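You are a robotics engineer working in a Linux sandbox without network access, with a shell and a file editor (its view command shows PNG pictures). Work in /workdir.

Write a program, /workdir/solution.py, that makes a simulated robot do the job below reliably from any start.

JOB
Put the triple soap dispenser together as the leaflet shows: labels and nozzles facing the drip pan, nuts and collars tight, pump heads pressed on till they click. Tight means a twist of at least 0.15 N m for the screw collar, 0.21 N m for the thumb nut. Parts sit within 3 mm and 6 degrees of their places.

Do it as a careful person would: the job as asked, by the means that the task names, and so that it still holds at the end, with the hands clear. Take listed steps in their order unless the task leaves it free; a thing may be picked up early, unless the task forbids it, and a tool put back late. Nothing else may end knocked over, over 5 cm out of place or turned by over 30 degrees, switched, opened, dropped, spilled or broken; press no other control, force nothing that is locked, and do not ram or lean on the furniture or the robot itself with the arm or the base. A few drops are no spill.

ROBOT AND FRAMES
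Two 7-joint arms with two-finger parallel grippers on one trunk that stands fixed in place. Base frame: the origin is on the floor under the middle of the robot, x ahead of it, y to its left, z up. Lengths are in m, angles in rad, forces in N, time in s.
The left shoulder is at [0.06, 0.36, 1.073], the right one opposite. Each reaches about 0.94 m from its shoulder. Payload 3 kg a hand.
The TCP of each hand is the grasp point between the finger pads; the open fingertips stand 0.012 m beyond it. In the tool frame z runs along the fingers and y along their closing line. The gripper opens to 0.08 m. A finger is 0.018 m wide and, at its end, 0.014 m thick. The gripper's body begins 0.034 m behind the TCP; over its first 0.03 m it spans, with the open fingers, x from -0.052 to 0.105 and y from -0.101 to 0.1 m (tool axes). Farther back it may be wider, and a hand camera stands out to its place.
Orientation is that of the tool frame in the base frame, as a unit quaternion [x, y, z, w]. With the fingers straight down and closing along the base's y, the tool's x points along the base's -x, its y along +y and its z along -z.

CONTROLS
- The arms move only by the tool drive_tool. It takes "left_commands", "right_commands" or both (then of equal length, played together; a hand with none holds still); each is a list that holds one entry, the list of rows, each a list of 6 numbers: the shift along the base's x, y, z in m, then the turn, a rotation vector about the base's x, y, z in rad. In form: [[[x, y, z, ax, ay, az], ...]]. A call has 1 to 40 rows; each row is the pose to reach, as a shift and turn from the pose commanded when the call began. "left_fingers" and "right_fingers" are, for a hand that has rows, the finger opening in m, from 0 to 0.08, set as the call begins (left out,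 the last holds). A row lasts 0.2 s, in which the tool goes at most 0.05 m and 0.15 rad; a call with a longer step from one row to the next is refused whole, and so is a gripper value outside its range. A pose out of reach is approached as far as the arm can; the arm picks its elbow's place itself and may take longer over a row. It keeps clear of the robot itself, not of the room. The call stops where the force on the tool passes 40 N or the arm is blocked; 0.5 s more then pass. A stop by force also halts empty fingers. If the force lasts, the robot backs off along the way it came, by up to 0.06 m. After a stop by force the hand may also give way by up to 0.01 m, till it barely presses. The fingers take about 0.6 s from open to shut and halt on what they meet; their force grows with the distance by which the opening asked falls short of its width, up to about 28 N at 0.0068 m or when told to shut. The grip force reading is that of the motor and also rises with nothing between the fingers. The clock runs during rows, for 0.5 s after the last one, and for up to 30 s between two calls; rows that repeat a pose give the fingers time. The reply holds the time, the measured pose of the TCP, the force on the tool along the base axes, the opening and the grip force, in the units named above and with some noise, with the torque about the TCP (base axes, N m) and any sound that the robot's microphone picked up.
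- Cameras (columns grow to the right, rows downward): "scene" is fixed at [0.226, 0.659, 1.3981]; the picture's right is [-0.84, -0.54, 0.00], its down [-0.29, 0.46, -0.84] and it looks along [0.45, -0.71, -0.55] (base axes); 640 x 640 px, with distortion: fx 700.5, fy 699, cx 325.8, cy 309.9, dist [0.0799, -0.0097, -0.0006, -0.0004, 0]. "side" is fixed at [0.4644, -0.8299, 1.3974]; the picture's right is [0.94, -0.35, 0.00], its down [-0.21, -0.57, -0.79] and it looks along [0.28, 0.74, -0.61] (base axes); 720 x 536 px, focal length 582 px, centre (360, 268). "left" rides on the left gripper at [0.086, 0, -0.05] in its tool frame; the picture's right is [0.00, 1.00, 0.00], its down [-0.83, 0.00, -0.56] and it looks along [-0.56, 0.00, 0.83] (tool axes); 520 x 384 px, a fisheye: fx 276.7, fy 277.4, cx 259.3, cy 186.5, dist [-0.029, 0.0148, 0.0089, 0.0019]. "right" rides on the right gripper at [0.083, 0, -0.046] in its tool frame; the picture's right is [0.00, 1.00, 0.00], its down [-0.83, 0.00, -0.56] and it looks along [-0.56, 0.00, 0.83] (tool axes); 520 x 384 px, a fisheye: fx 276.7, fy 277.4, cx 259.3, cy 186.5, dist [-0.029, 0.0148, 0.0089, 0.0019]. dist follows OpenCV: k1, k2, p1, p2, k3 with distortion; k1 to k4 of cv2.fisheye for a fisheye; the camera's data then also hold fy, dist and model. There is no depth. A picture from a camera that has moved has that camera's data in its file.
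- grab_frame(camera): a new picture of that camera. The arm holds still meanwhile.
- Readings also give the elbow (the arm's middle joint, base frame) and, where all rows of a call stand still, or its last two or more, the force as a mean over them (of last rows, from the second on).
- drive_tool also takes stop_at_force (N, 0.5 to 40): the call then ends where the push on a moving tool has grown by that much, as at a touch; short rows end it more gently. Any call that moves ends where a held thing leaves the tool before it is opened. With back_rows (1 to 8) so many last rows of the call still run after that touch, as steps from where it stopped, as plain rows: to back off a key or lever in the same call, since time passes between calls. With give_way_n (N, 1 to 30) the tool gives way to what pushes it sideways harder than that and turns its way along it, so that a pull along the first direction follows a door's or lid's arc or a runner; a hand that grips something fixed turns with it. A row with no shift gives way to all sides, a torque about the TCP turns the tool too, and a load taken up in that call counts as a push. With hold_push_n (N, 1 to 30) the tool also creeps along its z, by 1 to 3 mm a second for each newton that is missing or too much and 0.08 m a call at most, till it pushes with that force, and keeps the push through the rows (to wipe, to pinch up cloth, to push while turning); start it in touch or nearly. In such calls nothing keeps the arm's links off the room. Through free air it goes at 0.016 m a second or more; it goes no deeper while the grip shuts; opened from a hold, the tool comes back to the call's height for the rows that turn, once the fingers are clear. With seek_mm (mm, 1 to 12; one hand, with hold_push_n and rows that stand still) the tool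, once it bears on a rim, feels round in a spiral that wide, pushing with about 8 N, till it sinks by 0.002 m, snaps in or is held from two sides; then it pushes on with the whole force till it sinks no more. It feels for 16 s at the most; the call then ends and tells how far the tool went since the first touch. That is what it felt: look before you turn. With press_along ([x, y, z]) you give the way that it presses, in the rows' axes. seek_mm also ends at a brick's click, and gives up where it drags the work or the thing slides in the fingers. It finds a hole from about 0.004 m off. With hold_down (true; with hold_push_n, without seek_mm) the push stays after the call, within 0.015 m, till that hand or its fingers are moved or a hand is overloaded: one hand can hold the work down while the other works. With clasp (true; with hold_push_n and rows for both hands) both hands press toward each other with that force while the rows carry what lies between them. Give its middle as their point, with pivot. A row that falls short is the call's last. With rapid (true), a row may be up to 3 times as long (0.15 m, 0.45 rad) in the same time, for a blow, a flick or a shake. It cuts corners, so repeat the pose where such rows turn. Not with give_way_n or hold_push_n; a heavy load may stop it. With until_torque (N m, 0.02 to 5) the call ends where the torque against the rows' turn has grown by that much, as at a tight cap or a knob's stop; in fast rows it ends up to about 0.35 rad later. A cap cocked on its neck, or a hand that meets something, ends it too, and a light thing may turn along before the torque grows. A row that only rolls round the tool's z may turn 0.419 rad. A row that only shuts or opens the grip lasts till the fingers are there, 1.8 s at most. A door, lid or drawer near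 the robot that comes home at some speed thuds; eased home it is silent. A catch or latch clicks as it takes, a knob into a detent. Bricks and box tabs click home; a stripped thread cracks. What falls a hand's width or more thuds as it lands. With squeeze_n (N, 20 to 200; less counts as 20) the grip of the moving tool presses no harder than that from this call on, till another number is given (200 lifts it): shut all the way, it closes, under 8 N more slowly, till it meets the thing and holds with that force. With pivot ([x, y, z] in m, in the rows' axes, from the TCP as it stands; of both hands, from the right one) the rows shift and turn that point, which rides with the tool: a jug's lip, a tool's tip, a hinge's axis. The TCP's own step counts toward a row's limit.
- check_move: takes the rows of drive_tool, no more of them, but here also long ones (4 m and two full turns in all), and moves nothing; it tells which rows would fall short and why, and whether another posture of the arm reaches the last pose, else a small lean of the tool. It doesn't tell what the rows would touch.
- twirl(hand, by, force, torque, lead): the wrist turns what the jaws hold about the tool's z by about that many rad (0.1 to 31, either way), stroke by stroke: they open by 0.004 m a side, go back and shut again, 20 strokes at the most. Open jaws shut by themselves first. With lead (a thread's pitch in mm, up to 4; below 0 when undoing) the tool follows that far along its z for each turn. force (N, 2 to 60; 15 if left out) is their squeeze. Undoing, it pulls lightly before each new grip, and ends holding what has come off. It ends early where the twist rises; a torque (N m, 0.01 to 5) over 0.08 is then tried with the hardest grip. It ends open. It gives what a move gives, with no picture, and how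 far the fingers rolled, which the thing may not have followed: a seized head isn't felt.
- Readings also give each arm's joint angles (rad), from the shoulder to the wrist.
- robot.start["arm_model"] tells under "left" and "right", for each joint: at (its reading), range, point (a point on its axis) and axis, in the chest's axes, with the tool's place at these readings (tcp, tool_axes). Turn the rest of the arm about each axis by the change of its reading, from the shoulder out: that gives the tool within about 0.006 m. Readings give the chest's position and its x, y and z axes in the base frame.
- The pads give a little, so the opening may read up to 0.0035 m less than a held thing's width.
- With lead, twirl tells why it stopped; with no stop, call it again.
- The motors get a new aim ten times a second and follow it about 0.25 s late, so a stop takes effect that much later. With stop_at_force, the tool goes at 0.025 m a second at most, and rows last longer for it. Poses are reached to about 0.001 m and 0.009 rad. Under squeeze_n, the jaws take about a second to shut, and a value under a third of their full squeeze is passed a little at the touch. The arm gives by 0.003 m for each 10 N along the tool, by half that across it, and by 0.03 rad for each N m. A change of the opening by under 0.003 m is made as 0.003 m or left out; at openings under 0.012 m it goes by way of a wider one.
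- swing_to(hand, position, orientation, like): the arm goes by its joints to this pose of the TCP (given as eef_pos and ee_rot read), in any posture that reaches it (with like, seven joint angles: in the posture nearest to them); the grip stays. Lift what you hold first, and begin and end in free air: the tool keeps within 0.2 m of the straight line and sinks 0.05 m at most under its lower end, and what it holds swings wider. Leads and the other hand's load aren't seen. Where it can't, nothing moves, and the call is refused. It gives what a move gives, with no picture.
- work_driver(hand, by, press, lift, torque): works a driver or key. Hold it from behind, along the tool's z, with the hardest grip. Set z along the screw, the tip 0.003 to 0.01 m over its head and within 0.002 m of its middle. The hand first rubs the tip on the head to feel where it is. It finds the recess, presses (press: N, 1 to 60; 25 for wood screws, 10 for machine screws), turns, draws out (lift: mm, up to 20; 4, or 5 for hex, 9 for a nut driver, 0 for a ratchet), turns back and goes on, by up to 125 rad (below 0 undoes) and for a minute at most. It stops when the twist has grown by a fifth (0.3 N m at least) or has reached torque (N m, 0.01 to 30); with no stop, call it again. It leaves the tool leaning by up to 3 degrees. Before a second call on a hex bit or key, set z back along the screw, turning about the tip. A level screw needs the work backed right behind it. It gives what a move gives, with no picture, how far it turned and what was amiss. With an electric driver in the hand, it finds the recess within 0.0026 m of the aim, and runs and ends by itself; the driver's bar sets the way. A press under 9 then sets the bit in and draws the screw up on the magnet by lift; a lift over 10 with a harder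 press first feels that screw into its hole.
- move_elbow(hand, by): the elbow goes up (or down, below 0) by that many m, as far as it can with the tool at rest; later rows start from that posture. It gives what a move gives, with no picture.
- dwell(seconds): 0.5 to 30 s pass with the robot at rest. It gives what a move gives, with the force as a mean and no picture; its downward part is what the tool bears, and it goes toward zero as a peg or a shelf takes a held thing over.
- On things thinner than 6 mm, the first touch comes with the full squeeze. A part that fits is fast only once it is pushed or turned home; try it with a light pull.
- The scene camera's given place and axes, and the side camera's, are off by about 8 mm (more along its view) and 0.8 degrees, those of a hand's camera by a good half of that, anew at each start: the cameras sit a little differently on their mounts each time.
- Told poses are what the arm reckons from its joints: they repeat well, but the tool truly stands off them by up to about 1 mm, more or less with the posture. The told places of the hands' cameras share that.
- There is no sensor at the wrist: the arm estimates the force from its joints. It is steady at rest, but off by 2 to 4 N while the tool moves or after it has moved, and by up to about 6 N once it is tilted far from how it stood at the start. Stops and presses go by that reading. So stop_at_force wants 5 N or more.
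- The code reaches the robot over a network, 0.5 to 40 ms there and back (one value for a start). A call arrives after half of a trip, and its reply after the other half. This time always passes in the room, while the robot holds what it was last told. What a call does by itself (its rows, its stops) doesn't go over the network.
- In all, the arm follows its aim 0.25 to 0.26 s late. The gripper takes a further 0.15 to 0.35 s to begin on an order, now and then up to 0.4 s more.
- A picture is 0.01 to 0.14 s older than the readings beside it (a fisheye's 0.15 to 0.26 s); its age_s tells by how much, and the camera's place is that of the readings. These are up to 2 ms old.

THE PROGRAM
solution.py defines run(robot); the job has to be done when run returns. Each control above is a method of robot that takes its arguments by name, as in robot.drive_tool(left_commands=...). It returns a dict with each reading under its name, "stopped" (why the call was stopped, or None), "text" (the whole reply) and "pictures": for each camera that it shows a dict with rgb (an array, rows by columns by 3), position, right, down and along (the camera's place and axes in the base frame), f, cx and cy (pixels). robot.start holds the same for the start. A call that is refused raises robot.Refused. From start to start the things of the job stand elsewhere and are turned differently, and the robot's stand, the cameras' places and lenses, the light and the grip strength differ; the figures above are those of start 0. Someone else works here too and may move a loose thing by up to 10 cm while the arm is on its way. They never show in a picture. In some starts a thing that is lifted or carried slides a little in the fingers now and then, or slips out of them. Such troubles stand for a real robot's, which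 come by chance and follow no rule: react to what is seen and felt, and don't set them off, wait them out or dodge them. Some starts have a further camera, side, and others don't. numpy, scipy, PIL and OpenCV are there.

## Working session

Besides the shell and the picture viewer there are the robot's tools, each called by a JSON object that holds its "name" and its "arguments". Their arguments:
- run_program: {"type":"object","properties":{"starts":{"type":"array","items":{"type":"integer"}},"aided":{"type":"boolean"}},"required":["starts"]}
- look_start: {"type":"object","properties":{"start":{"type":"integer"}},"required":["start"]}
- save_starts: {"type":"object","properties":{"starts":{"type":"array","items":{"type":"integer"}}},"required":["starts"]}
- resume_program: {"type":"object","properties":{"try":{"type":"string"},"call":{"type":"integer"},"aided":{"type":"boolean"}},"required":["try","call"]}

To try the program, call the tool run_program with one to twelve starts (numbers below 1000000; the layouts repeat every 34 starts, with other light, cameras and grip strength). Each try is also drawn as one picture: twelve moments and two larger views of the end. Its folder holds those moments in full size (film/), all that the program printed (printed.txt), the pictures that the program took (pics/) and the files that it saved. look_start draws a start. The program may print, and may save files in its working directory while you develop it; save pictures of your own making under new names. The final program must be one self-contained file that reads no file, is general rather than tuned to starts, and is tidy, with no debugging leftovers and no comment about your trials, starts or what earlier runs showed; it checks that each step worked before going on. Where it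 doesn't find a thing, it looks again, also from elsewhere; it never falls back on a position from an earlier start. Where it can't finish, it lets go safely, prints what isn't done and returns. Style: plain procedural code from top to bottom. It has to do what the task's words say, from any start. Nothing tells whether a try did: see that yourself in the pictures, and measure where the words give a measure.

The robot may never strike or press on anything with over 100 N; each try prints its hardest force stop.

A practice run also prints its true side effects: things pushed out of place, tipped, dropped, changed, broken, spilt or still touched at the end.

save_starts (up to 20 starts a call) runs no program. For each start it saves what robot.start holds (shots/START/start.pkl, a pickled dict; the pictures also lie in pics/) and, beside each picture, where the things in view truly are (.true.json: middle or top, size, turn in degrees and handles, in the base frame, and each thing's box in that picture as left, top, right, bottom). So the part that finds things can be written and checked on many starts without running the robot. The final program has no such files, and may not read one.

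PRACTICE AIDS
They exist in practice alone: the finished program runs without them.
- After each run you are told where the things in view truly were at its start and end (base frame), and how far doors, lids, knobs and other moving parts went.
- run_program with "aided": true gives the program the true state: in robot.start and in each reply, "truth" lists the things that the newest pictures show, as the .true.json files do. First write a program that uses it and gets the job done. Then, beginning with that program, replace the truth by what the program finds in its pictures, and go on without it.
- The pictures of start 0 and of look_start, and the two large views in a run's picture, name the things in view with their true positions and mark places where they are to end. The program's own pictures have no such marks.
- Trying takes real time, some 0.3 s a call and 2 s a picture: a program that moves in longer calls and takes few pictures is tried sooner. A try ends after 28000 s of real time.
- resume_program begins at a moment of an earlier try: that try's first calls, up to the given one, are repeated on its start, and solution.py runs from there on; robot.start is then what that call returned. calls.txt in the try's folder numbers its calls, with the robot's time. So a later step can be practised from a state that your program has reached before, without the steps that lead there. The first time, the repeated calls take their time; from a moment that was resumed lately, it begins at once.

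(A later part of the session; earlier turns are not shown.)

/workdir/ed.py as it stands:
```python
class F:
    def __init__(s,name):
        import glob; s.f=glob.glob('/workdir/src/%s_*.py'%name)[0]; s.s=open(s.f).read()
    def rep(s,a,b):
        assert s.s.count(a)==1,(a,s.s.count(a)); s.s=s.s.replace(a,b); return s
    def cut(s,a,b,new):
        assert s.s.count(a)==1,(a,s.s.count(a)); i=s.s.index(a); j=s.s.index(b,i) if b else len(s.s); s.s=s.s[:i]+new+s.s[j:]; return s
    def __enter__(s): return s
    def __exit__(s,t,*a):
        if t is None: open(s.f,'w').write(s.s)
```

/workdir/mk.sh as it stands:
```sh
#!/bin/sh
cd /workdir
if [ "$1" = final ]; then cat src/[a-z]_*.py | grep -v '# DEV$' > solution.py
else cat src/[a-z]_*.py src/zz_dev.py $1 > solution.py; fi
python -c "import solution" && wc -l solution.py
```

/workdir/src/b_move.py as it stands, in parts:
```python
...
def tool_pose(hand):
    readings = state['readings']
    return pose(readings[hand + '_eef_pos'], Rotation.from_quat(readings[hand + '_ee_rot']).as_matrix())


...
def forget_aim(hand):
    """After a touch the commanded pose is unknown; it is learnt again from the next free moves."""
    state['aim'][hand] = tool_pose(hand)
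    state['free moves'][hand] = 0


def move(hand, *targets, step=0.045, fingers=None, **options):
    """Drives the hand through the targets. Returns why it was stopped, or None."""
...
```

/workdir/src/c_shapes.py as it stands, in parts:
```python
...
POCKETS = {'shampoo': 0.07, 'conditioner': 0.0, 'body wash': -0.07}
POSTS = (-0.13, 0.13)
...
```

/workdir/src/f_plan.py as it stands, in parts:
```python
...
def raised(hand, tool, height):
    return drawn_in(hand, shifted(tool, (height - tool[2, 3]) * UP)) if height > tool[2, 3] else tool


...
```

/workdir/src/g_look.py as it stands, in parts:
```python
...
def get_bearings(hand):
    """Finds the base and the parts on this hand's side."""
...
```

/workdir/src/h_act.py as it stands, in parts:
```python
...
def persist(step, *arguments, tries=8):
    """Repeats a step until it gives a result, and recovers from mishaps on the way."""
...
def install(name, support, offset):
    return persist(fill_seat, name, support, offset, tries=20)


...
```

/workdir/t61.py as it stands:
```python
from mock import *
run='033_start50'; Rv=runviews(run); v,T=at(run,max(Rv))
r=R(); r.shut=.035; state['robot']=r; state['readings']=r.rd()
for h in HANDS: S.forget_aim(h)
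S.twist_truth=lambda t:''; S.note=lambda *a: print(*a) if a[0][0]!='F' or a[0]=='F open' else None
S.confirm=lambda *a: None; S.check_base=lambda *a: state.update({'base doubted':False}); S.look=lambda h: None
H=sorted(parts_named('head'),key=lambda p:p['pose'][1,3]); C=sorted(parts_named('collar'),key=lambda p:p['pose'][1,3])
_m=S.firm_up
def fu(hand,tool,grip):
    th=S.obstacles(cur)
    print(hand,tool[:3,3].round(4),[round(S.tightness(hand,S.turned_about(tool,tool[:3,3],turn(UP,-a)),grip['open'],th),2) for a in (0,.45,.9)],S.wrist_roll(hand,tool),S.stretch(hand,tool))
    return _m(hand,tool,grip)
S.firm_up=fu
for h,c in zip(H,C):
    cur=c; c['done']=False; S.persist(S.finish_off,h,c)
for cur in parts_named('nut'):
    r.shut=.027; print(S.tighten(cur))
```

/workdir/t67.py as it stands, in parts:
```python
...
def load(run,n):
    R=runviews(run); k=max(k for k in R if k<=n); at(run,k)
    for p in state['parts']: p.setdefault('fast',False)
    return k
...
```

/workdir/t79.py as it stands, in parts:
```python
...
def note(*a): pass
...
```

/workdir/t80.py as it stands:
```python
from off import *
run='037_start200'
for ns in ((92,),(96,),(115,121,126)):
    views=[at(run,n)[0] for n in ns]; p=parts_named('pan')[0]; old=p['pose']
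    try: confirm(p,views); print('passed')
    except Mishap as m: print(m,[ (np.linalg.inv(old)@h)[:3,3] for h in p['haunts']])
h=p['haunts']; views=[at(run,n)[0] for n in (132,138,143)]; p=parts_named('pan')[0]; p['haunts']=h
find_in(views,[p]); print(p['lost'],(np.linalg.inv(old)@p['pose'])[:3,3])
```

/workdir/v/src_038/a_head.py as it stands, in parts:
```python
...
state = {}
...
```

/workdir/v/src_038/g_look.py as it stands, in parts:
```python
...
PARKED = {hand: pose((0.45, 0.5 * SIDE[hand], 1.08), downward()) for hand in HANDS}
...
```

```bash
cd /workdir && cat src/h_act.py
```

```text
# ---------------------------------------------------------------- handling parts

# How far above its seat a part may stop and still be in it.
SEAT_PLAY = {'pan': 0.0022, 'grate': 0.0035, 'flask': 0.007, 'bar': 0.006,
             'nut': 0.004, 'pump': 0.005, 'collar': 0.004, 'head': 0.004}
# The shifts along the tool's x and y and the turns by which a part is offered to its seat, one after the other.
RETRY_TURN = {'pan': 0.01, 'grate': 0.008, 'flask': 0.035, 'bar': 0.005}
RETRIES = [(0, 0, 0), (0.002, 0, 1), (0, 0.002, -1), (-0.002, 0, 1.5), (0, -0.002, -1.5)]
# The twist to screw to, and the thread's pitch in mm.
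THREADS = {'nut': (0.29, 1.25), 'collar': (0.22, 3)}
# The longest turn of the fingers on a collar that keeps them off the nozzles.
STROKE = 0.9
# How far a part goes down from its seat when it is made fast.
TRAVEL = {'nut': 0.007, 'collar': 0.006, 'head': 0.006}
# Below this opening there is nothing between the fingers.
EMPTY = 0.0003


def set_fingers(hand, width):
    return move(hand, *[state['aim'][hand]] * 5, fingers=width)


def jog(hand, rows, **options):
    """Drives the hand by rows that count from the pose last commanded, for moves in touch with something."""
    reply = call('drive_tool', **{hand + '_commands': [np.array(rows, float).tolist()]}, **options)
    forget_aim(hand)
    return reply


def roll(hand, angle):
    """Turns the hand about the vertical, counterclockwise from above. Returns why it was stopped, or None."""
    return jog(hand, np.outer(np.linspace(0, angle, 2 + int(abs(angle) / 0.05))[1:], (0, 0, 0, 0, 0, 1)))['stopped']


def ease(hand):
    """Gives way until the load is off the arm."""
    for _ in range(5):
        force = np.array(state['readings'][hand + '_ft_force'])
        if np.linalg.norm(force) < 6:
            break
        jog(hand, [[*force * (0.00015, 0.00015, 0.0003), 0, 0, 0]])


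def push(hand, rows, **options):
    """Pushes straight down with a set force and then takes the load off the arm. Returns the push's reply."""
    reply = jog(hand, np.zeros((rows, 6)), press_along=[0, 0, -1], **options)
    ease(hand)
    return reply


def slid_lengthwise(part, views, others):
    """The pose farther along a long part's length that suits the pictures better, in a list, if there is one."""
    shifts = np.arange(-0.1, 0.1, 0.00125)
    places = [part['pose'] @ pose((0, shift, 0)) for shift in shifts]
    evidence = np.array([edge_evidence(dict(part, pose=place), views, others) for place in places])
    best = np.argmax(np.where(abs(shifts) < 0.02, -1, evidence))
    gain = evidence[best] - evidence[abs(shifts) < 0.003].max()
    return [places[best]] if gain > (0.06 if len(views) == 1 else 0) else []


def confirm(part, views, spread=0.003):
    """Refits a part in pictures from close by. Raises a mishap if it isn't where it was."""
    others, fits = scenery(part), []
    tilt = 0.08 if part['kind'] == 'head' else 0.005
    for yaw in (0, 0.17, -0.17, 0.34, -0.34) if part['kind'] == 'head' and part['fast'] else (0,):
        trial = dict(part, pose=turned_about(part['pose'], middle(part), turn(UP, yaw)))
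        share = refit(trial, views, others, (spread, spread, 0.0005 if len(views) == 1 else spread, tilt, tilt, 0.04))
        fits.append((edge_evidence(trial, views, others), share, trial))
    evidence, share, trial = max(fits, key=lambda entry: entry[0] + 0.04 * (entry is fits[0]))
    colour = coloured_share(trial, views, others)
    note('confirm', part['name'], share, colour, evidence, 1000 * (middle(trial) - middle(part)), against_truth(trial))  # DEV
    elsewhere = slid_lengthwise(trial, views, others) if part['kind'] in ('pan', 'grate', 'bar') else []
    unsure = share < 0.3 or np.linalg.norm(middle(trial) - middle(part)) > 0.01 or elsewhere
    if share < 0.2 or unsure and not part['doubted'] or colour < 0.3 and evidence < 0.18:
        part.update(lost=True, doubted=True, haunts=elsewhere + part['haunts'])
        raise Mishap('the %s is not where it was' % part['name'])
    part['pose'] = trial['pose']
    if part['kind'] == 'flask':
        read_label(part, views)
        if gap(trial['pose'], part['pose'])[1] > 0.1:
            raise Mishap('the label is on another side')


def grip_pose(part, grip, planned):
    """The hand's pose for a grip on the part as it now lies; a round part's own turn doesn't count."""
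    tool = part['pose'] @ grip['tool']
    return pose(tool[:3, 3], planned[:3, :3]) if part['kind'] in ROUND else tool


def reach_for(hand, part, grip, way):
    """Brings the open fingers around a part, looking at it on the way."""
    back = (way['hover'] - way['tool'])[:3, 3]
    use(hand)
    travel(hand, shifted(grip_pose(part, grip, way['tool']), back), fingers=grip['open'])
    confirm(part, [look(hand)])
    tool = grip_pose(part, grip, way['tool'])
    state['retreat'] = back
    move(hand, shifted(tool, 0.9 * back), step=0.02)
    if move(hand, tool, step=0.02, stop_at_force=8) and gap(tool_pose(hand), tool)[0] > 0.002:
        part['lost'] = True
        raise bump(hand, 'the fingers met something on their way to the %s' % part['name'])
    confirm(part, [look(hand)], 0.0015)
    tool = grip_pose(part, grip, tool)
    if gap(tool, tool_pose(hand))[0] > 0.0008:
        move(hand, tool, step=0.01, stop_at_force=8)


def take_hold(hand, part, grip):
    """Shuts the fingers on the part and returns its pose in the hand."""
    set_fingers(hand, 0)
    note('gripped', part['name'], opening(hand), grip['width'], state['readings'][hand + '_grip_force'], state['readings'][hand + '_ft_force'])  # DEV
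    if abs(opening(hand) - grip['width']) > 0.0035 or opening(hand) < EMPTY:
        state['setbacks'].append((hand, tool_pose(hand)))
        if opening(hand) > EMPTY:
            set_fingers(hand, min(0.08, opening(hand) + 0.01))
        part.update(lost=True, fallen=True)
        raise Mishap('the fingers did not close on the %s' % part['name'])
    error = np.linalg.inv(tool_pose(hand)) @ part['pose'] @ grip['tool']
    turned = Rotation.from_matrix(error[:3, :3]).as_rotvec()
    return nudged(np.eye(4), np.r_[error[:3, 3] * (1, 0, 1), turned * (0, 1, 1)]) @ np.linalg.inv(grip['tool'])


def check_hold(plan, stopped):
    """Raises a mishap if the part has left the fingers."""
    if opening(plan['hand']) < max(EMPTY, plan['grip']['width'] - 0.015) or 'left the tool' in (stopped or ''):
        plan['part'].update(pose=tool_pose(plan['hand']) @ plan['held'], lost=True, fallen=True)
        state['carrying'] = None
        raise Slip('the %s slipped out of the fingers' % plan['part']['name'])
    return stopped


def carry(plan, *targets, **options):
    """Moves the hand that holds a part; nothing but a wanted touch may stop it."""
    stopped = check_hold(plan, move(plan['hand'], *targets, **options))
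    if stopped and 'stop_at_force' not in options:
        raise bump(plan['hand'], stopped)
    return stopped


def refit_held(plan):
    """Looks whether the part has slid in the fingers."""
    view = look(plan['hand'])
    part = dict(plan['part'], pose=view['tool'] @ plan['held'])
    share = refit(part, [view], [], (0.0015, 0.0006, 0.003, 0.012, 0.04, 0.03), view['tool'])
    fitted = np.linalg.inv(view['tool']) @ part['pose']
    change = fitted @ np.linalg.inv(plan['held'])  # DEV
    note('held', part['name'], share, 1000 * change[:3, 3], np.degrees(Rotation.from_matrix(change[:3, :3]).as_rotvec()), against_truth(part), view['width'])  # DEV
    if share > 0.25:
        plan['held'] = fitted


def feel_into_seat(plan, place):
    """Feels around with the held part while it keeps sinking toward its seat; this may drag the base."""
    hand, kind = plan['hand'], plan['part']['kind']
    state['base doubted'] = True
    height = (tool_pose(hand) @ plan['held'] - place)[2, 3]
    for _ in range(4):
        check_hold(plan, push(hand, 3, hold_push_n=8, seek_mm=3 if kind == 'pan' else 4)['stopped'])
        miss = (tool_pose(hand) @ plan['held'] - place)[:3, 3]
        note('sought', kind, 1000 * miss)  # DEV
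        if miss[2] < SEAT_PLAY[kind] or miss[2] > height - 0.0015 or np.linalg.norm(miss[:2]) > 0.005:
            break
        height = miss[2]


def put_down(plan, place, way, snug):
    """Carries the held part to a place and lowers it until it bears. Tells whether it went all the way."""
    hand, part, kind = plan['hand'], plan['part'], plan['part']['kind']
    rise = (way['lifted'] - way['tool'])[2, 3] + 0.002

    def tool_at(height, aside=(0, 0), yaw=0):
        return shifted(turned_about(place, place[:3, 3], turn(UP, yaw)), (*aside, height)) @ np.linalg.inv(plan['held'])

    def miss():
        return (tool_pose(hand) @ plan['held'] - place)[:3, 3]

    above = shifted(tool_at(0), (way['out'] - way['tool'])[:3, 3])
    load = apply(plan['held'], SKIN[kind])
    pass_over(hand, above, opening(hand), obstacles(part), lambda corner: carry(plan, corner, step=0.03), load)
    found, across = None, unit(above[:2, 1])
    for x, y, turns in RETRIES:
        refit_held(plan)
        aside = x * across[::-1] * (-1, 1) + y * across if found is None else found
        yaw = turns * RETRY_TURN.get(kind, 0) * (found is None)
        carry(plan, tool_at(rise, aside, yaw), step=0.015, stop_at_force=8)
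        carry(plan, tool_at(-0.005, aside, yaw), step=0.004, stop_at_force=6)
        note('lowered', part['name'], 1000 * miss()[2], bool(state['readings']['stopped']), 1000 * np.array(aside))  # DEV
        if not snug:
            return miss()[2] < 0.012
        first = miss()[2]
        # Feeling around would swivel a head in the fingers.
        if kind != 'head' and (0.0012 if kind == 'pan' else SEAT_PLAY[kind]) < first < rise + 0.004:
            feel_into_seat(plan, place)
        astray = np.linalg.norm(miss()[:2]) > 0.008
        if abs(miss()[2]) < SEAT_PLAY[kind] and not astray:
            if kind in ('pan', 'grate') and np.linalg.norm(miss()[:2]) > 0.0015:
                carry(plan, tool_at(miss()[2] + 0.0005), step=0.002, stop_at_force=6)
            return True
        tipped = tool_pose(hand)[:3, :3] @ tool_at(0)[:3, :3].T
        found = miss()[:2] - 0.0012 * unit(tipped[2, :2]) if first - miss()[2] > 0.002 and found is None else None
        carry(plan, shifted(tool_pose(hand), (rise - miss()[2]) * UP), step=0.01)
        if astray:
            break
        carry(plan, tool_at(rise + 0.004), step=0.01)
    return False


def let_go(plan, way):
    hand = plan['hand']
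    set_fingers(hand, plan['grip']['release'])
    state['carrying'] = None
    move(hand, shifted(tool_pose(hand), (way['hover'] - way['tool'])[:3, 3]), step=0.015)


def transfer(plan):
    """Carries out a planned transfer; a part that can't get to its goal is put back. Looks where it has ended."""
    hand, part, goal, way = plan['hand'], plan['part'], plan['goal'], plan['pick']
    note('PLAN', part['name'], hand, plan['cost'], 'spare' if goal['spare'] else 'seat', way['tool'][:3, 2:].T, plan['place']['tool'][:3, 2:].T, plan['grip']['width'])  # DEV
    place = shifted(goal['pose'], use(hand))
    reach_for(hand, part, plan['grip'], way)
    plan['held'] = take_hold(hand, part, plan['grip'])
    gripped, mounted = tool_pose(hand), part['mounted']
    part.update(mounted=False, fast=False, haunts=[part['pose'], place])
    state.update(retreat=None, carrying=plan)
    try:
        carry(plan, *[shifted(gripped, (way[corner] - way['tool'])[:3, 3]) for corner in ('lifted', 'out')], step=0.015)
        if not put_down(plan, place, plan['place'], not goal['spare']):
            raise Mishap('the %s did not go into its seat' % part['name'])
        way, mounted = plan['place'], not goal['spare']
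    except Slip:
        raise
    except Mishap as mishap:
        note('MISHAP', str(mishap))  # DEV
        state['setbacks'].append((hand, plan['place']['tool']))
        state['base doubted'] = True
        place = part['pose']
        carry(plan, shifted(tool_pose(hand), 0.04 * UP), step=0.01, stop_at_force=15)
        put_down(plan, place, way, part['kind'] == 'pump')
    let_go(plan, way)
    state['leeway'] = 1.0
    part.update(pose=place, doubted=False, mounted=mounted, haunts=[])
    thorough = mounted and (state['base doubted'] or part['kind'] == 'pan')
    confirm(part, check_base(part) if thorough else [look(hand)], 0.0015)


def recover():
    """Gets the hand empty and clear after a mishap; what it still holds is lowered until it bears."""
    hand, plan = state['hand'], state['carrying']
    if plan:
        move(hand, shifted(tool_pose(hand), (TABLE_HEIGHT - tool_pose(hand)[2, 3]) * UP), step=0.01, stop_at_force=7)
        plan['part'].update(pose=tool_pose(hand) @ plan['held'], lost=True, fallen=True)
        let_go(plan, dict(tool=np.eye(4), hover=pose(0.06 * UP)))
    elif state['retreat'] is not None:
        move(hand, shifted(tool_pose(hand), state['retreat']), step=0.015)
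    elif tool_pose(hand)[2, 3] < TABLE_HEIGHT + 0.22:
        move(hand, raised(hand, tool_pose(hand), tool_pose(hand)[2, 3] + 0.03), step=0.015)
    state['retreat'] = None


def persist(step, *arguments, tries=8):
    """Repeats a step until it gives a result, and recovers from mishaps on the way."""
    trouble = None
    for _ in range(tries):
        try:
            if state['base doubted']:
                check_base()
            for part in state['parts']:
                if part['lost'] and not part['missing']:
                    locate(part)
            result = step(*arguments)
            if result:
                return result
        except Mishap as mishap:
            trouble = mishap
            note('MISHAP', str(mishap))  # DEV
            recover()
    raise trouble or Mishap('it took too many tries')


def not_seen(name):
    """The mishap of needing a part that hasn't been found, after which it is looked for again."""
    for part in parts_named(name):
        part['missing'] = False
    return Mishap('the %s is nowhere to be seen' % name)


def no_way(parts):
    """The mishap of finding no grip, after which the parts are looked at again and closer fits are allowed."""
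    for part in parts:
        part['lost'] = True
    state['leeway'] = min(1.3, state['leeway'] + 0.1)
    return Mishap('there is no way to move the ' + parts[0]['name'])


def sits_at(part, support, offset):
    """Whether the part is in its seat at that offset from the support, loose or made fast."""
    kind = part['kind']
    goal = min(goals_at(kind, support, offset), key=lambda goal: gap(part['pose'], goal['pose'])[1])
    error = np.linalg.inv(goal['pose']) @ part['pose']
    if part['fast']:
        return np.linalg.norm(error[:3, 3]) < 0.02
    upright = error[2, 2] > (0.96 if kind in (*ROUND, 'head') else 0.996)
    facing = kind in ROUND or abs(np.arctan2(error[1, 0], error[0, 0])) < 0.075
    centred = np.linalg.norm(error[:2, 3]) < (0.0025 if kind == 'grate' else 0.004)
    return upright and facing and centred and -0.012 < error[2, 3] < SEAT_PLAY[kind]


def fill_seat(name, support, offset):
    """Takes the next step toward having a part of that name fast in its seat. Returns the part once it is."""
    parts = [part for part in parts_named(name) if not part['lost'] and not part['done']]
    for part in parts:
        if sits_at(part, support, offset):
            part['mounted'] = True
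            if name in TRAVEL:
                make_fast(part, support, offset)
            part['done'] = True
            return part
    if not parts:
        raise not_seen(name)
    if name in POCKETS:
        look_for_label(parts[0])
    choices = [part for part in parts if part['mounted']] or parts
    plans = list(filter(None, (plan_move(part, goals_at(part['kind'], support, offset)) for part in choices)))
    plan = min(plans, key=lambda plan: plan['cost']) if plans else next(filter(None, map(plan_clearing, parts)), None)
    if plan is None:
        raise no_way(parts)
    transfer(plan)
    return None


def install(name, support, offset):
    return persist(fill_seat, name, support, offset, tries=20)


def bring_bar_forward():
    """The bar lies behind the base, where the flasks would shut it in."""
    bar, = parts_named('bar')
    if bar['lost']:
        raise not_seen('bar')
    if apply(np.linalg.inv(state['base']['pose']), middle(bar))[0] < 0.02:
        return True
    plan = plan_parking(bar)
    if plan is None:
        raise no_way([bar])
    transfer(plan)
    return False


def from_above(part, grip, yaws=np.radians(range(0, 360, 30))):
    """The hand and the way for an upright grip on a seated part, at one of the yaws from the base's."""
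    things, choices = obstacles(part), []
    for hand, yaw in itertools.product(HANDS, yaws):
        tool = pose(apply(part['pose'], grip['tool'][:3, 3]), state['base']['pose'][:3, :3] @ downward(yaw))
        stroke = np.array([tool, tool @ pose(rotation=turn(UP, STROKE))])
        cost = strain(hand, stroke).max() + 0.3 * (hand != state['hand']) + 0.05 * abs(wrist_roll(hand, stroke)).max()
        choices.append((cost + tightness(hand, tool, grip['open'], things), hand, tool))
    _, hand, tool = min(choices, key=lambda choice: choice[0])
    return hand, dict(tool=tool, hover=shifted(tool, 0.06 * UP))


def upright_grip(kind, higher):
    return dict(GRIPS[kind][0], tool=shifted(GRIPS[kind][0]['tool'], higher * UP))


def come_down_on(part, grip, yaw):
    """Brings the open fingers around a part that is fast in its seat. Returns the hand and its pose."""
    hand, way = from_above(part, grip, (yaw, yaw + np.pi))
    tool = shifted(way['tool'], use(hand))
    travel(hand, shifted(tool, 0.06 * UP), fingers=grip['open'])
    state['retreat'] = 0.06 * UP
    if move(hand, tool, step=0.02, stop_at_force=8) and gap(tool_pose(hand), tool)[0] > 0.002:
        raise bump(hand, 'the fingers met something on their way to the %s' % part['name'])
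    return hand, tool


def lift_off(hand):
    move(hand, shifted(tool_pose(hand), 0.06 * UP), step=0.02)
    state['retreat'] = None


def firm_up(hand, tool, grip):
    """Turns a nut or a collar on in short strokes from that pose. Tells whether it is tight.

    A tight one no longer follows the fingers, which ride up its knurls and spread. A stroke with a jolt doesn't count."""
    for _ in range(9):
        move(hand, tool, fingers=grip['open'])
        set_fingers(hand, 0)
        ease(hand)
        widths, jolted = [opening(hand)], False
        note('F shut', widths[0], state['readings'][hand + '_ft_force'], state['readings'][hand + '_ft_torque'][2], twist_truth(tool))  # DEV
        while len(widths) <= 10 and widths[-1] < min(widths) + 0.0005 and not jolted:
            jolted = roll(hand, -STROKE / 10)
            widths.append(opening(hand))
            note('F', widths[-1], state['readings'][hand + '_ft_torque'][2], twist_truth(tool))  # DEV
        jolted = [jolted, roll(hand, 0.04), set_fingers(hand, grip['open'])]
        note('F open', any(jolted), twist_truth(tool))  # DEV
        if abs(widths[0] - grip['width']) > 0.0035:
            break
        if widths[-1] >= min(widths) + 0.0005 and not any(jolted):
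            return True
    return False


def tighten(part):
    """Screws a nut or a collar down. Tells whether it has become tight."""
    kind = part['kind']
    torque, lead = THREADS[kind]
    grip = upright_grip(kind, 0.0015)
    hand, way = from_above(part, grip)
    reach_for(hand, part, grip, way)
    start, sunk = state['aim'][hand], 0.0
    part['fast'] = state['base doubted'] = True
    for _ in range(6):
        reply = call('twirl', hand=hand, by=10, torque=torque, lead=lead)
        forget_aim(hand)
        sunk = min(TRAVEL[kind], sunk + reply['fingers rolled'] * lead / (2000 * np.pi))
        note('twirl', kind, (reply['stopped'] or '')[-16:], reply['fingers rolled'], 1000 * (tool_pose(hand) - start)[:3, 3])  # DEV
        if reply['stopped']:
            break
        move(hand, shifted(start, -sunk * UP))
    tight = firm_up(hand, shifted(start, -sunk * UP), grip)
    lift_off(hand)
    return tight


def heard_snap(reply):
    return 'snap' in reply['text'] or 'click' in reply['text']


def press_home(head, seat):
    """Presses a pump head down from the height of its seat, harder if need be. Tells whether it has snapped on."""
    loose = dict(head, pose=shifted(head['pose'], (seat - head['pose'][2, 3]) * UP))
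    hand, way = from_above(loose, dict(tool=pose((0, 0, 0.02 + FINGERTIP)), open=0))
    tool = shifted(way['tool'], use(hand))
    travel(hand, shifted(tool, 0.03 * UP), fingers=0)
    move(hand, shifted(tool, -0.01 * UP), step=0.004, stop_at_force=6)
    snapped = any(heard_snap(push(hand, 12, hold_push_n=force)) for force in (24, 30))
    if not snapped:
        move(hand, shifted(tool, -0.022 * UP), step=0.002)
        snapped = heard_snap(state['readings'])
        push(hand, 3, hold_push_n=5)
    sunk = (tool - tool_pose(hand))[2, 3]
    note('press', snapped, 1000 * sunk)  # DEV
    lift_off(hand)
    head['fast'] |= snapped or 0.0045 < sunk < 0.009
    return head['fast']


def make_fast(part, support, offset):
    """Screws or presses a seated part home, and looks whether it has gone all the way down."""
    kind = part['kind']
    seat = support['pose'][2, 3] + offset[2]
    home = press_home(part, seat) if kind == 'head' else tighten(part)
    part['pose'] = shifted(part['pose'], (seat - TRAVEL[kind] * part['fast'] - part['pose'][2, 3]) * UP)
    confirm(part, check_base(part), 0.002)
    height = part['pose'][2, 3] - support['pose'][2, 3] - offset[2] + TRAVEL[kind]
    note('home', kind, home, 1000 * height)  # DEV
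    if not home or height > 0.0035:
        raise Mishap('the %s has not gone home' % kind)


def finish_off(head, collar):
    """Takes the next step toward a tight collar under a nozzle that faces the pan. Returns whether both are so.

    Handling a head can work its collar loose, and tightening the collar can turn the head."""
    if head['lost']:
        raise not_seen('head')
    facing = state['base']['pose'][:3, :3].T @ head['pose'][:3, 0]
    askew = np.arctan2(facing[1], facing[0])
    note('finish', np.degrees(askew), collar['done'], against_truth(head))  # DEV
    head['done'] = abs(askew) < 0.06
    if head['done'] and collar['done']:
        return True
    collar['done'] = False
    if head['done']:
        grip = upright_grip('collar', 0.006)
        centred = shifted(collar['pose'], (head['pose'] - collar['pose'])[:3, 3] * (0.5, 0.5, 0))
        hand, tool = come_down_on(dict(collar, pose=centred), grip, STROKE / 2)
        collar['done'] = firm_up(hand, tool, grip)
    else:
        grip = upright_grip('head', 0)
        hand, tool = come_down_on(head, grip, askew)
        set_fingers(hand, 0)
        ease(hand)
        roll(hand, -askew)
        set_fingers(hand, grip['open'])
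        head['pose'] = turned_about(head['pose'], head['pose'][:3, 3], turn(UP, -askew))
    lift_off(hand)
    confirm(head, check_base(head), 0.002)
    return False
```

```bash
cd /workdir && cat > src/z_main.py <<'EOF'


# ---------------------------------------------------------------- the job

def start_afresh(robot):
    """Sets up what is known before the first picture."""
    names = {'left': [*POCKETS, 'bar', 'pan', *['collar'] * 3], 'right': [*['pump'] * 3, 'grate', *['head'] * 3, *['nut'] * 2]}
    parts = [{'number': number, 'name': name, 'kind': 'flask' if name in POCKETS else name, 'pose': None,
              'side': hand,        # the hand whose camera looks for it first
              'haunts': [],        # further poses near which it may be
              'lost': True,        # it has to be looked for
              'missing': False,    # a search all over the table has not found it
              'fallen': False,     # it may lie any way up, or on something
              'doubted': False,    # a look from close by has disagreed with its pose
              'mounted': False,    # it sits in its seat
              'fast': False,       # it has been screwed or pressed down
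              'done': False}
             for number, (hand, name) in enumerate((hand, name) for hand in HANDS for name in names[hand])]
    state.update({'robot': robot, 'readings': dict(robot.start), 'parts': parts,
                  'mat': dict(kind='mat', pose=None), 'base': dict(kind='base', pose=None),
                  'hand': 'left',                                    # the hand at work; poses are in its reckoning
                  'bias': {hand: np.zeros(3) for hand in HANDS},     # how each arm's reckoning is shifted
                  'mount': {hand: np.zeros(6) for hand in HANDS},    # how each camera sits off its told place
                  'mat colour': {},                                  # as each camera shows it
                  'aim': {}, 'free moves': {},                       # the poses last commanded, and the moves since a touch
                  'carrying': None,                                  # the transfer under way
                  'retreat': None,                                   # the shift that takes the fingers away from a part
                  'setbacks': [],                                    # hands and poses that have failed
                  'leeway': 1.0,                                     # above 1, grips with less room are allowed
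                  'base doubted': False, 'tangled': False, 'random': np.random.default_rng(0)})
    for hand in HANDS:
        forget_aim(hand)


def get_ready():
    """Calibrates both hands' cameras and finds the base and the parts."""
    move('right', PARKED['right'], fingers=0.08)
    for hand in HANDS:
        get_bearings(hand)
    for hand in HANDS[::-1]:
        persist(touch_down, hand)
    state['base doubted'] = True


def assemble():
    """The leaflet's steps in their order, and a last check of each nozzle and collar."""
    base = state['base']
    pan = install('pan', base, (-0.062, 0, 0.012))
    install('grate', pan, (0, 0, 0.004))
    persist(bring_bar_forward)
    flasks = [install(name, base, (0, y, 0.012)) for name, y in reversed(POCKETS.items())]
    install('bar', base, (0, 0, 0.104))
    for y in POSTS:
        install('nut', base, (0, y, 0.1175))
    pumps = [install('pump', flask, (0, 0, 0.116)) for flask in reversed(flasks)]
    collars = [install('collar', pump, (0, 0, -0.0065)) for pump in reversed(pumps)]
    heads = [install('head', pump, (0, 0, 0.024)) for pump in pumps]
    for collar in collars:
        collar['done'] = False
    for head, collar in zip(reversed(heads), collars):
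        persist(finish_off, head, collar)


def stand_back():
    hand = state['hand']
    move(hand, raised(hand, tool_pose(hand), PARKED[hand][2, 3]), PARKED[hand])


def run(robot):
    start_afresh(robot)
    try:
        get_ready()
        assemble()
    except Mishap as mishap:
        undone = [part['name'] for part in state['parts'] if not part['done']]
        print('Stopped because %s. Not done: %s.' % (mishap, ', '.join(undone)))
    stand_back()
EOF
./mk.sh && python - <<'EOF'
import pickle, numpy as np, solution as s
old = pickle.load(open('v/before.pkl','rb'))
new = (s.GRIPS, s.SHAPES, s.SKIN, s.TIPPINGS, s.HOLDERS, s.TUMBLES, s.SEAT_PLAY)
def eq(a,b,path=''):
    if isinstance(a,dict):
        if set(a)!=set(b): print('keys',path,set(a)^set(b)); return
        for k in a: eq(a[k],b[k],path+'/'+str(k))
    elif isinstance(a,(list,tuple)):
        if len(a)!=len(b): print('len',path,len(a),len(b)); return
        for i,(x,y) in enumerate(zip(a,b)): eq(x,y,path+'/%d'%i)
    else:
        if not np.allclose(np.array(a,float),np.array(b,float),atol=1e-12): print('diff',path,a,b)
eq(old,new); print('compared')
EOF
python t10.py 17 30 > /tmp/plan_after.txt 2>&1; head -5 v/plan_before.txt; head -5 /tmp/plan_after.txt; wc -l v/plan_before.txt /tmp/plan_after.txt
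```

```text
2179 solution.py
compared

== 17 0.0
pan l0>0:0.1 | grat l12>12s:1.5 l0>0:0.4 | park r23>23s:2.1 | body l12>12:0.6 | cond l0>0:0.2 | sham l0>0s:4.1 l55>35s:2.5 l0>0:0.0 (3s)| bar r0>0:0.6 | nut r0>0:0.1 | nut r24>24:1.3 | pump r12>12:0.7 | pump r12>12:0.6 | pump r0>0:0.2 | coll l12>12:0.9 | coll l0>0:0.4 | coll l0>0:0.2 | head r12>12:1.0 (10s)| head r12>12:1.0 (11s)| head r0>0s:2.1 r0>0:0.1 (11s)| 
== 30 -0.1
pan r0>0:0.0 | grat l12>12s:1.5 r0>0:0.4 | park r12>12s:1.4 | body r12>12:0.5 | cond l24>24:1.3 | sham l12>12:0.4 | bar r0>0:0.6 | nut r0>0:0.3 | nut r12>12:0.7 | pump r0>0:0.2 | pump r0>0:0.2 | pump r0>0:0.2 | coll r0>0:0.5 | coll l12>12:1.2 | coll l12>12:0.8 | head r0>0:0.2 | head r12>12:1.0 | head r12>12:1.2 | 
== 17 0.0
pan l0>0:0.1 | grat l12>12s:1.5 l0>0:0.4 | park r23>23s:2.1 | body l12>12:0.6 | cond l0>0:0.2 | sham l0>0s:4.1 l55>35s:2.5 l0>0:0.0 (4s)| bar r0>0:0.6 | nut r0>0:0.1 | nut r24>24:1.3 | pump r12>12:0.7 | pump r12>12:0.6 | pump r0>0:0.2 | coll l12>12:0.9 | coll l0>0:0.4 | coll l0>0:0.2 | head r12>12:1.0 (12s)| head r12>12:1.0 (14s)| head r0>0s:2.1 r0>0:0.1 (12s)| 
== 30 -0.1
pan r0>0:0.0 | grat l12>12s:1.5 r0>0:0.4 | park r12>12s:1.4 | body r12>12:0.5 | cond l24>24:1.3 | sham l12>12:0.4 | bar r0>0:0.6 | nut r0>0:0.3 | nut r12>12:0.7 | pump r0>0:0.2 | pump r0>0:0.2 | pump r0>0:0.2 | coll r0>0:0.5 | coll l12>12:1.2 | coll l12>12:0.8 | head r0>0:0.2 | head r12>12:1.0 | head r12>12:1.2 |    4 v/plan_before.txt
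   4 /tmp/plan_after.txt
   8 total
```

```bash
cd /workdir && python t61.py 2>&1 | tail -8; python t80.py 2>&1 | tail -12; ./mk.sh final; awk 'length>130{print FILENAME": "FNR": "length}' solution.py; grep -n "note(\|DEV\|truth\|open(\|pickle\|import " solution.py; python -m pyflakes solution.py 2>&1 | head; python - <<'EOF'
import ast,re
src=open('/workdir/solution.py').read(); t=ast.parse(src)
defs=set()
for n in t.body:
    if isinstance(n,(ast.FunctionDef,ast.ClassDef)): defs.add(n.name)
    elif isinstance(n,ast.Assign):
        for x in n.targets:
            for y in ast.walk(x):
                if isinstance(y,ast.Name): defs.add(y.id)
loads=[n.id for n in ast.walk(t) if isinstance(n,ast.Name) and isinstance(n.ctx,ast.Load)]
print('unused',[d for d in defs if d not in loads])
import builtins
# undefined names / unused locals
for f in ast.walk(t):
    if isinstance(f,ast.FunctionDef):
        st={n.id for n in ast.walk(f) if isinstance(n,ast.Name) and isinstance(n.ctx,ast.Store)}|{a.arg for g in ast.walk(f) if isinstance(g,(ast.FunctionDef,ast.Lambda)) for a in g.args.args+g.args.kwonlyargs+[x for x in (g.args.vararg,g.args.kwarg) if x]}|{g.name for g in ast.walk(f) if isinstance(g,(ast.FunctionDef,ast.ExceptHandler)) and g.name}
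        ld={n.id for n in ast.walk(f) if isinstance(n,ast.Name) and isinstance(n.ctx,ast.Load)}
        if f in t.body:
            u=[x for x in ld if x not in st and x not in defs and not hasattr(builtins,x) and x not in ('np','cv2','functools','itertools','Rotation','least_squares')]
            if u: print('undefined',f.name,u)
            v=[x for x in st if x not in ld and x not in('_',f.name)]
            if v: print('unused local',f.name,v)
EOF
```

```text
F open False 
F open False 
True
twirl nut torque asked for 10 [ 0. -0.  0.]
right [ 0.7647 -0.0305  0.8745] [np.float64(0.94), np.float64(1.11), np.float64(1.12)] 0.8726366372535814 0.6899627259526281
F open False 
F open False 
True
confirm pan 0.47619047619047616 0.6425837 0.3771067035171106 [-4.1845 -0.2465 -0.3223] 
the pan is not where it was [array([-0.004 ,  0.0648, -0.0003])]
confirm pan 0.3333333333333333 0.48200908 0.28472119489227005 [ 0.0186 -0.0002 -0.01  ] 
the pan is not where it was [array([ 0.   ,  0.065, -0.   ])]
confirm pan 0.34651162790697676 0.8079199 0.2900307662328366 [-0.5917 -0.2271  1.5972] 
the pan is not where it was [array([-0.0013,  0.066 ,  0.0016])]
found pan 0.5013500063500029 
False [-0.0013  0.066   0.0031]
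2103 solution.py
7:import functools
8:import itertools
10:import cv2
11:import numpy as np
12:from scipy.optimize import least_squares
13:from scipy.spatial.transform import Rotation
python3.13: No module named pyflakes
unused ['run']
unused local transfer ['mishap']
```

```bash
cd /workdir && PYTHONPATH=. python - <<'EOF'
from ed import F
with F('h') as f:
    f.rep("""    except Mishap as mishap:
        note('MISHAP', str(mishap))  # DEV
        state['setbacks']""","""    except Mishap:
        note('MISHAP', str(__import__('sys').exc_info()[1]))  # DEV
        state['setbacks']""")
EOF
./mk.sh final && rm -rf v/src_039 && cp -r src v/src_039 && cp solution.py v/final_039.py && grep -c "" solution.py && grep -n "except" solution.py
```

```text
2103 solution.py
2103
87:    except state['robot'].Refused as refusal:
1775:    except Slip:
1777:    except Mishap:
1817:        except Mishap as mishap:
2100:    except Mishap as mishap:
```

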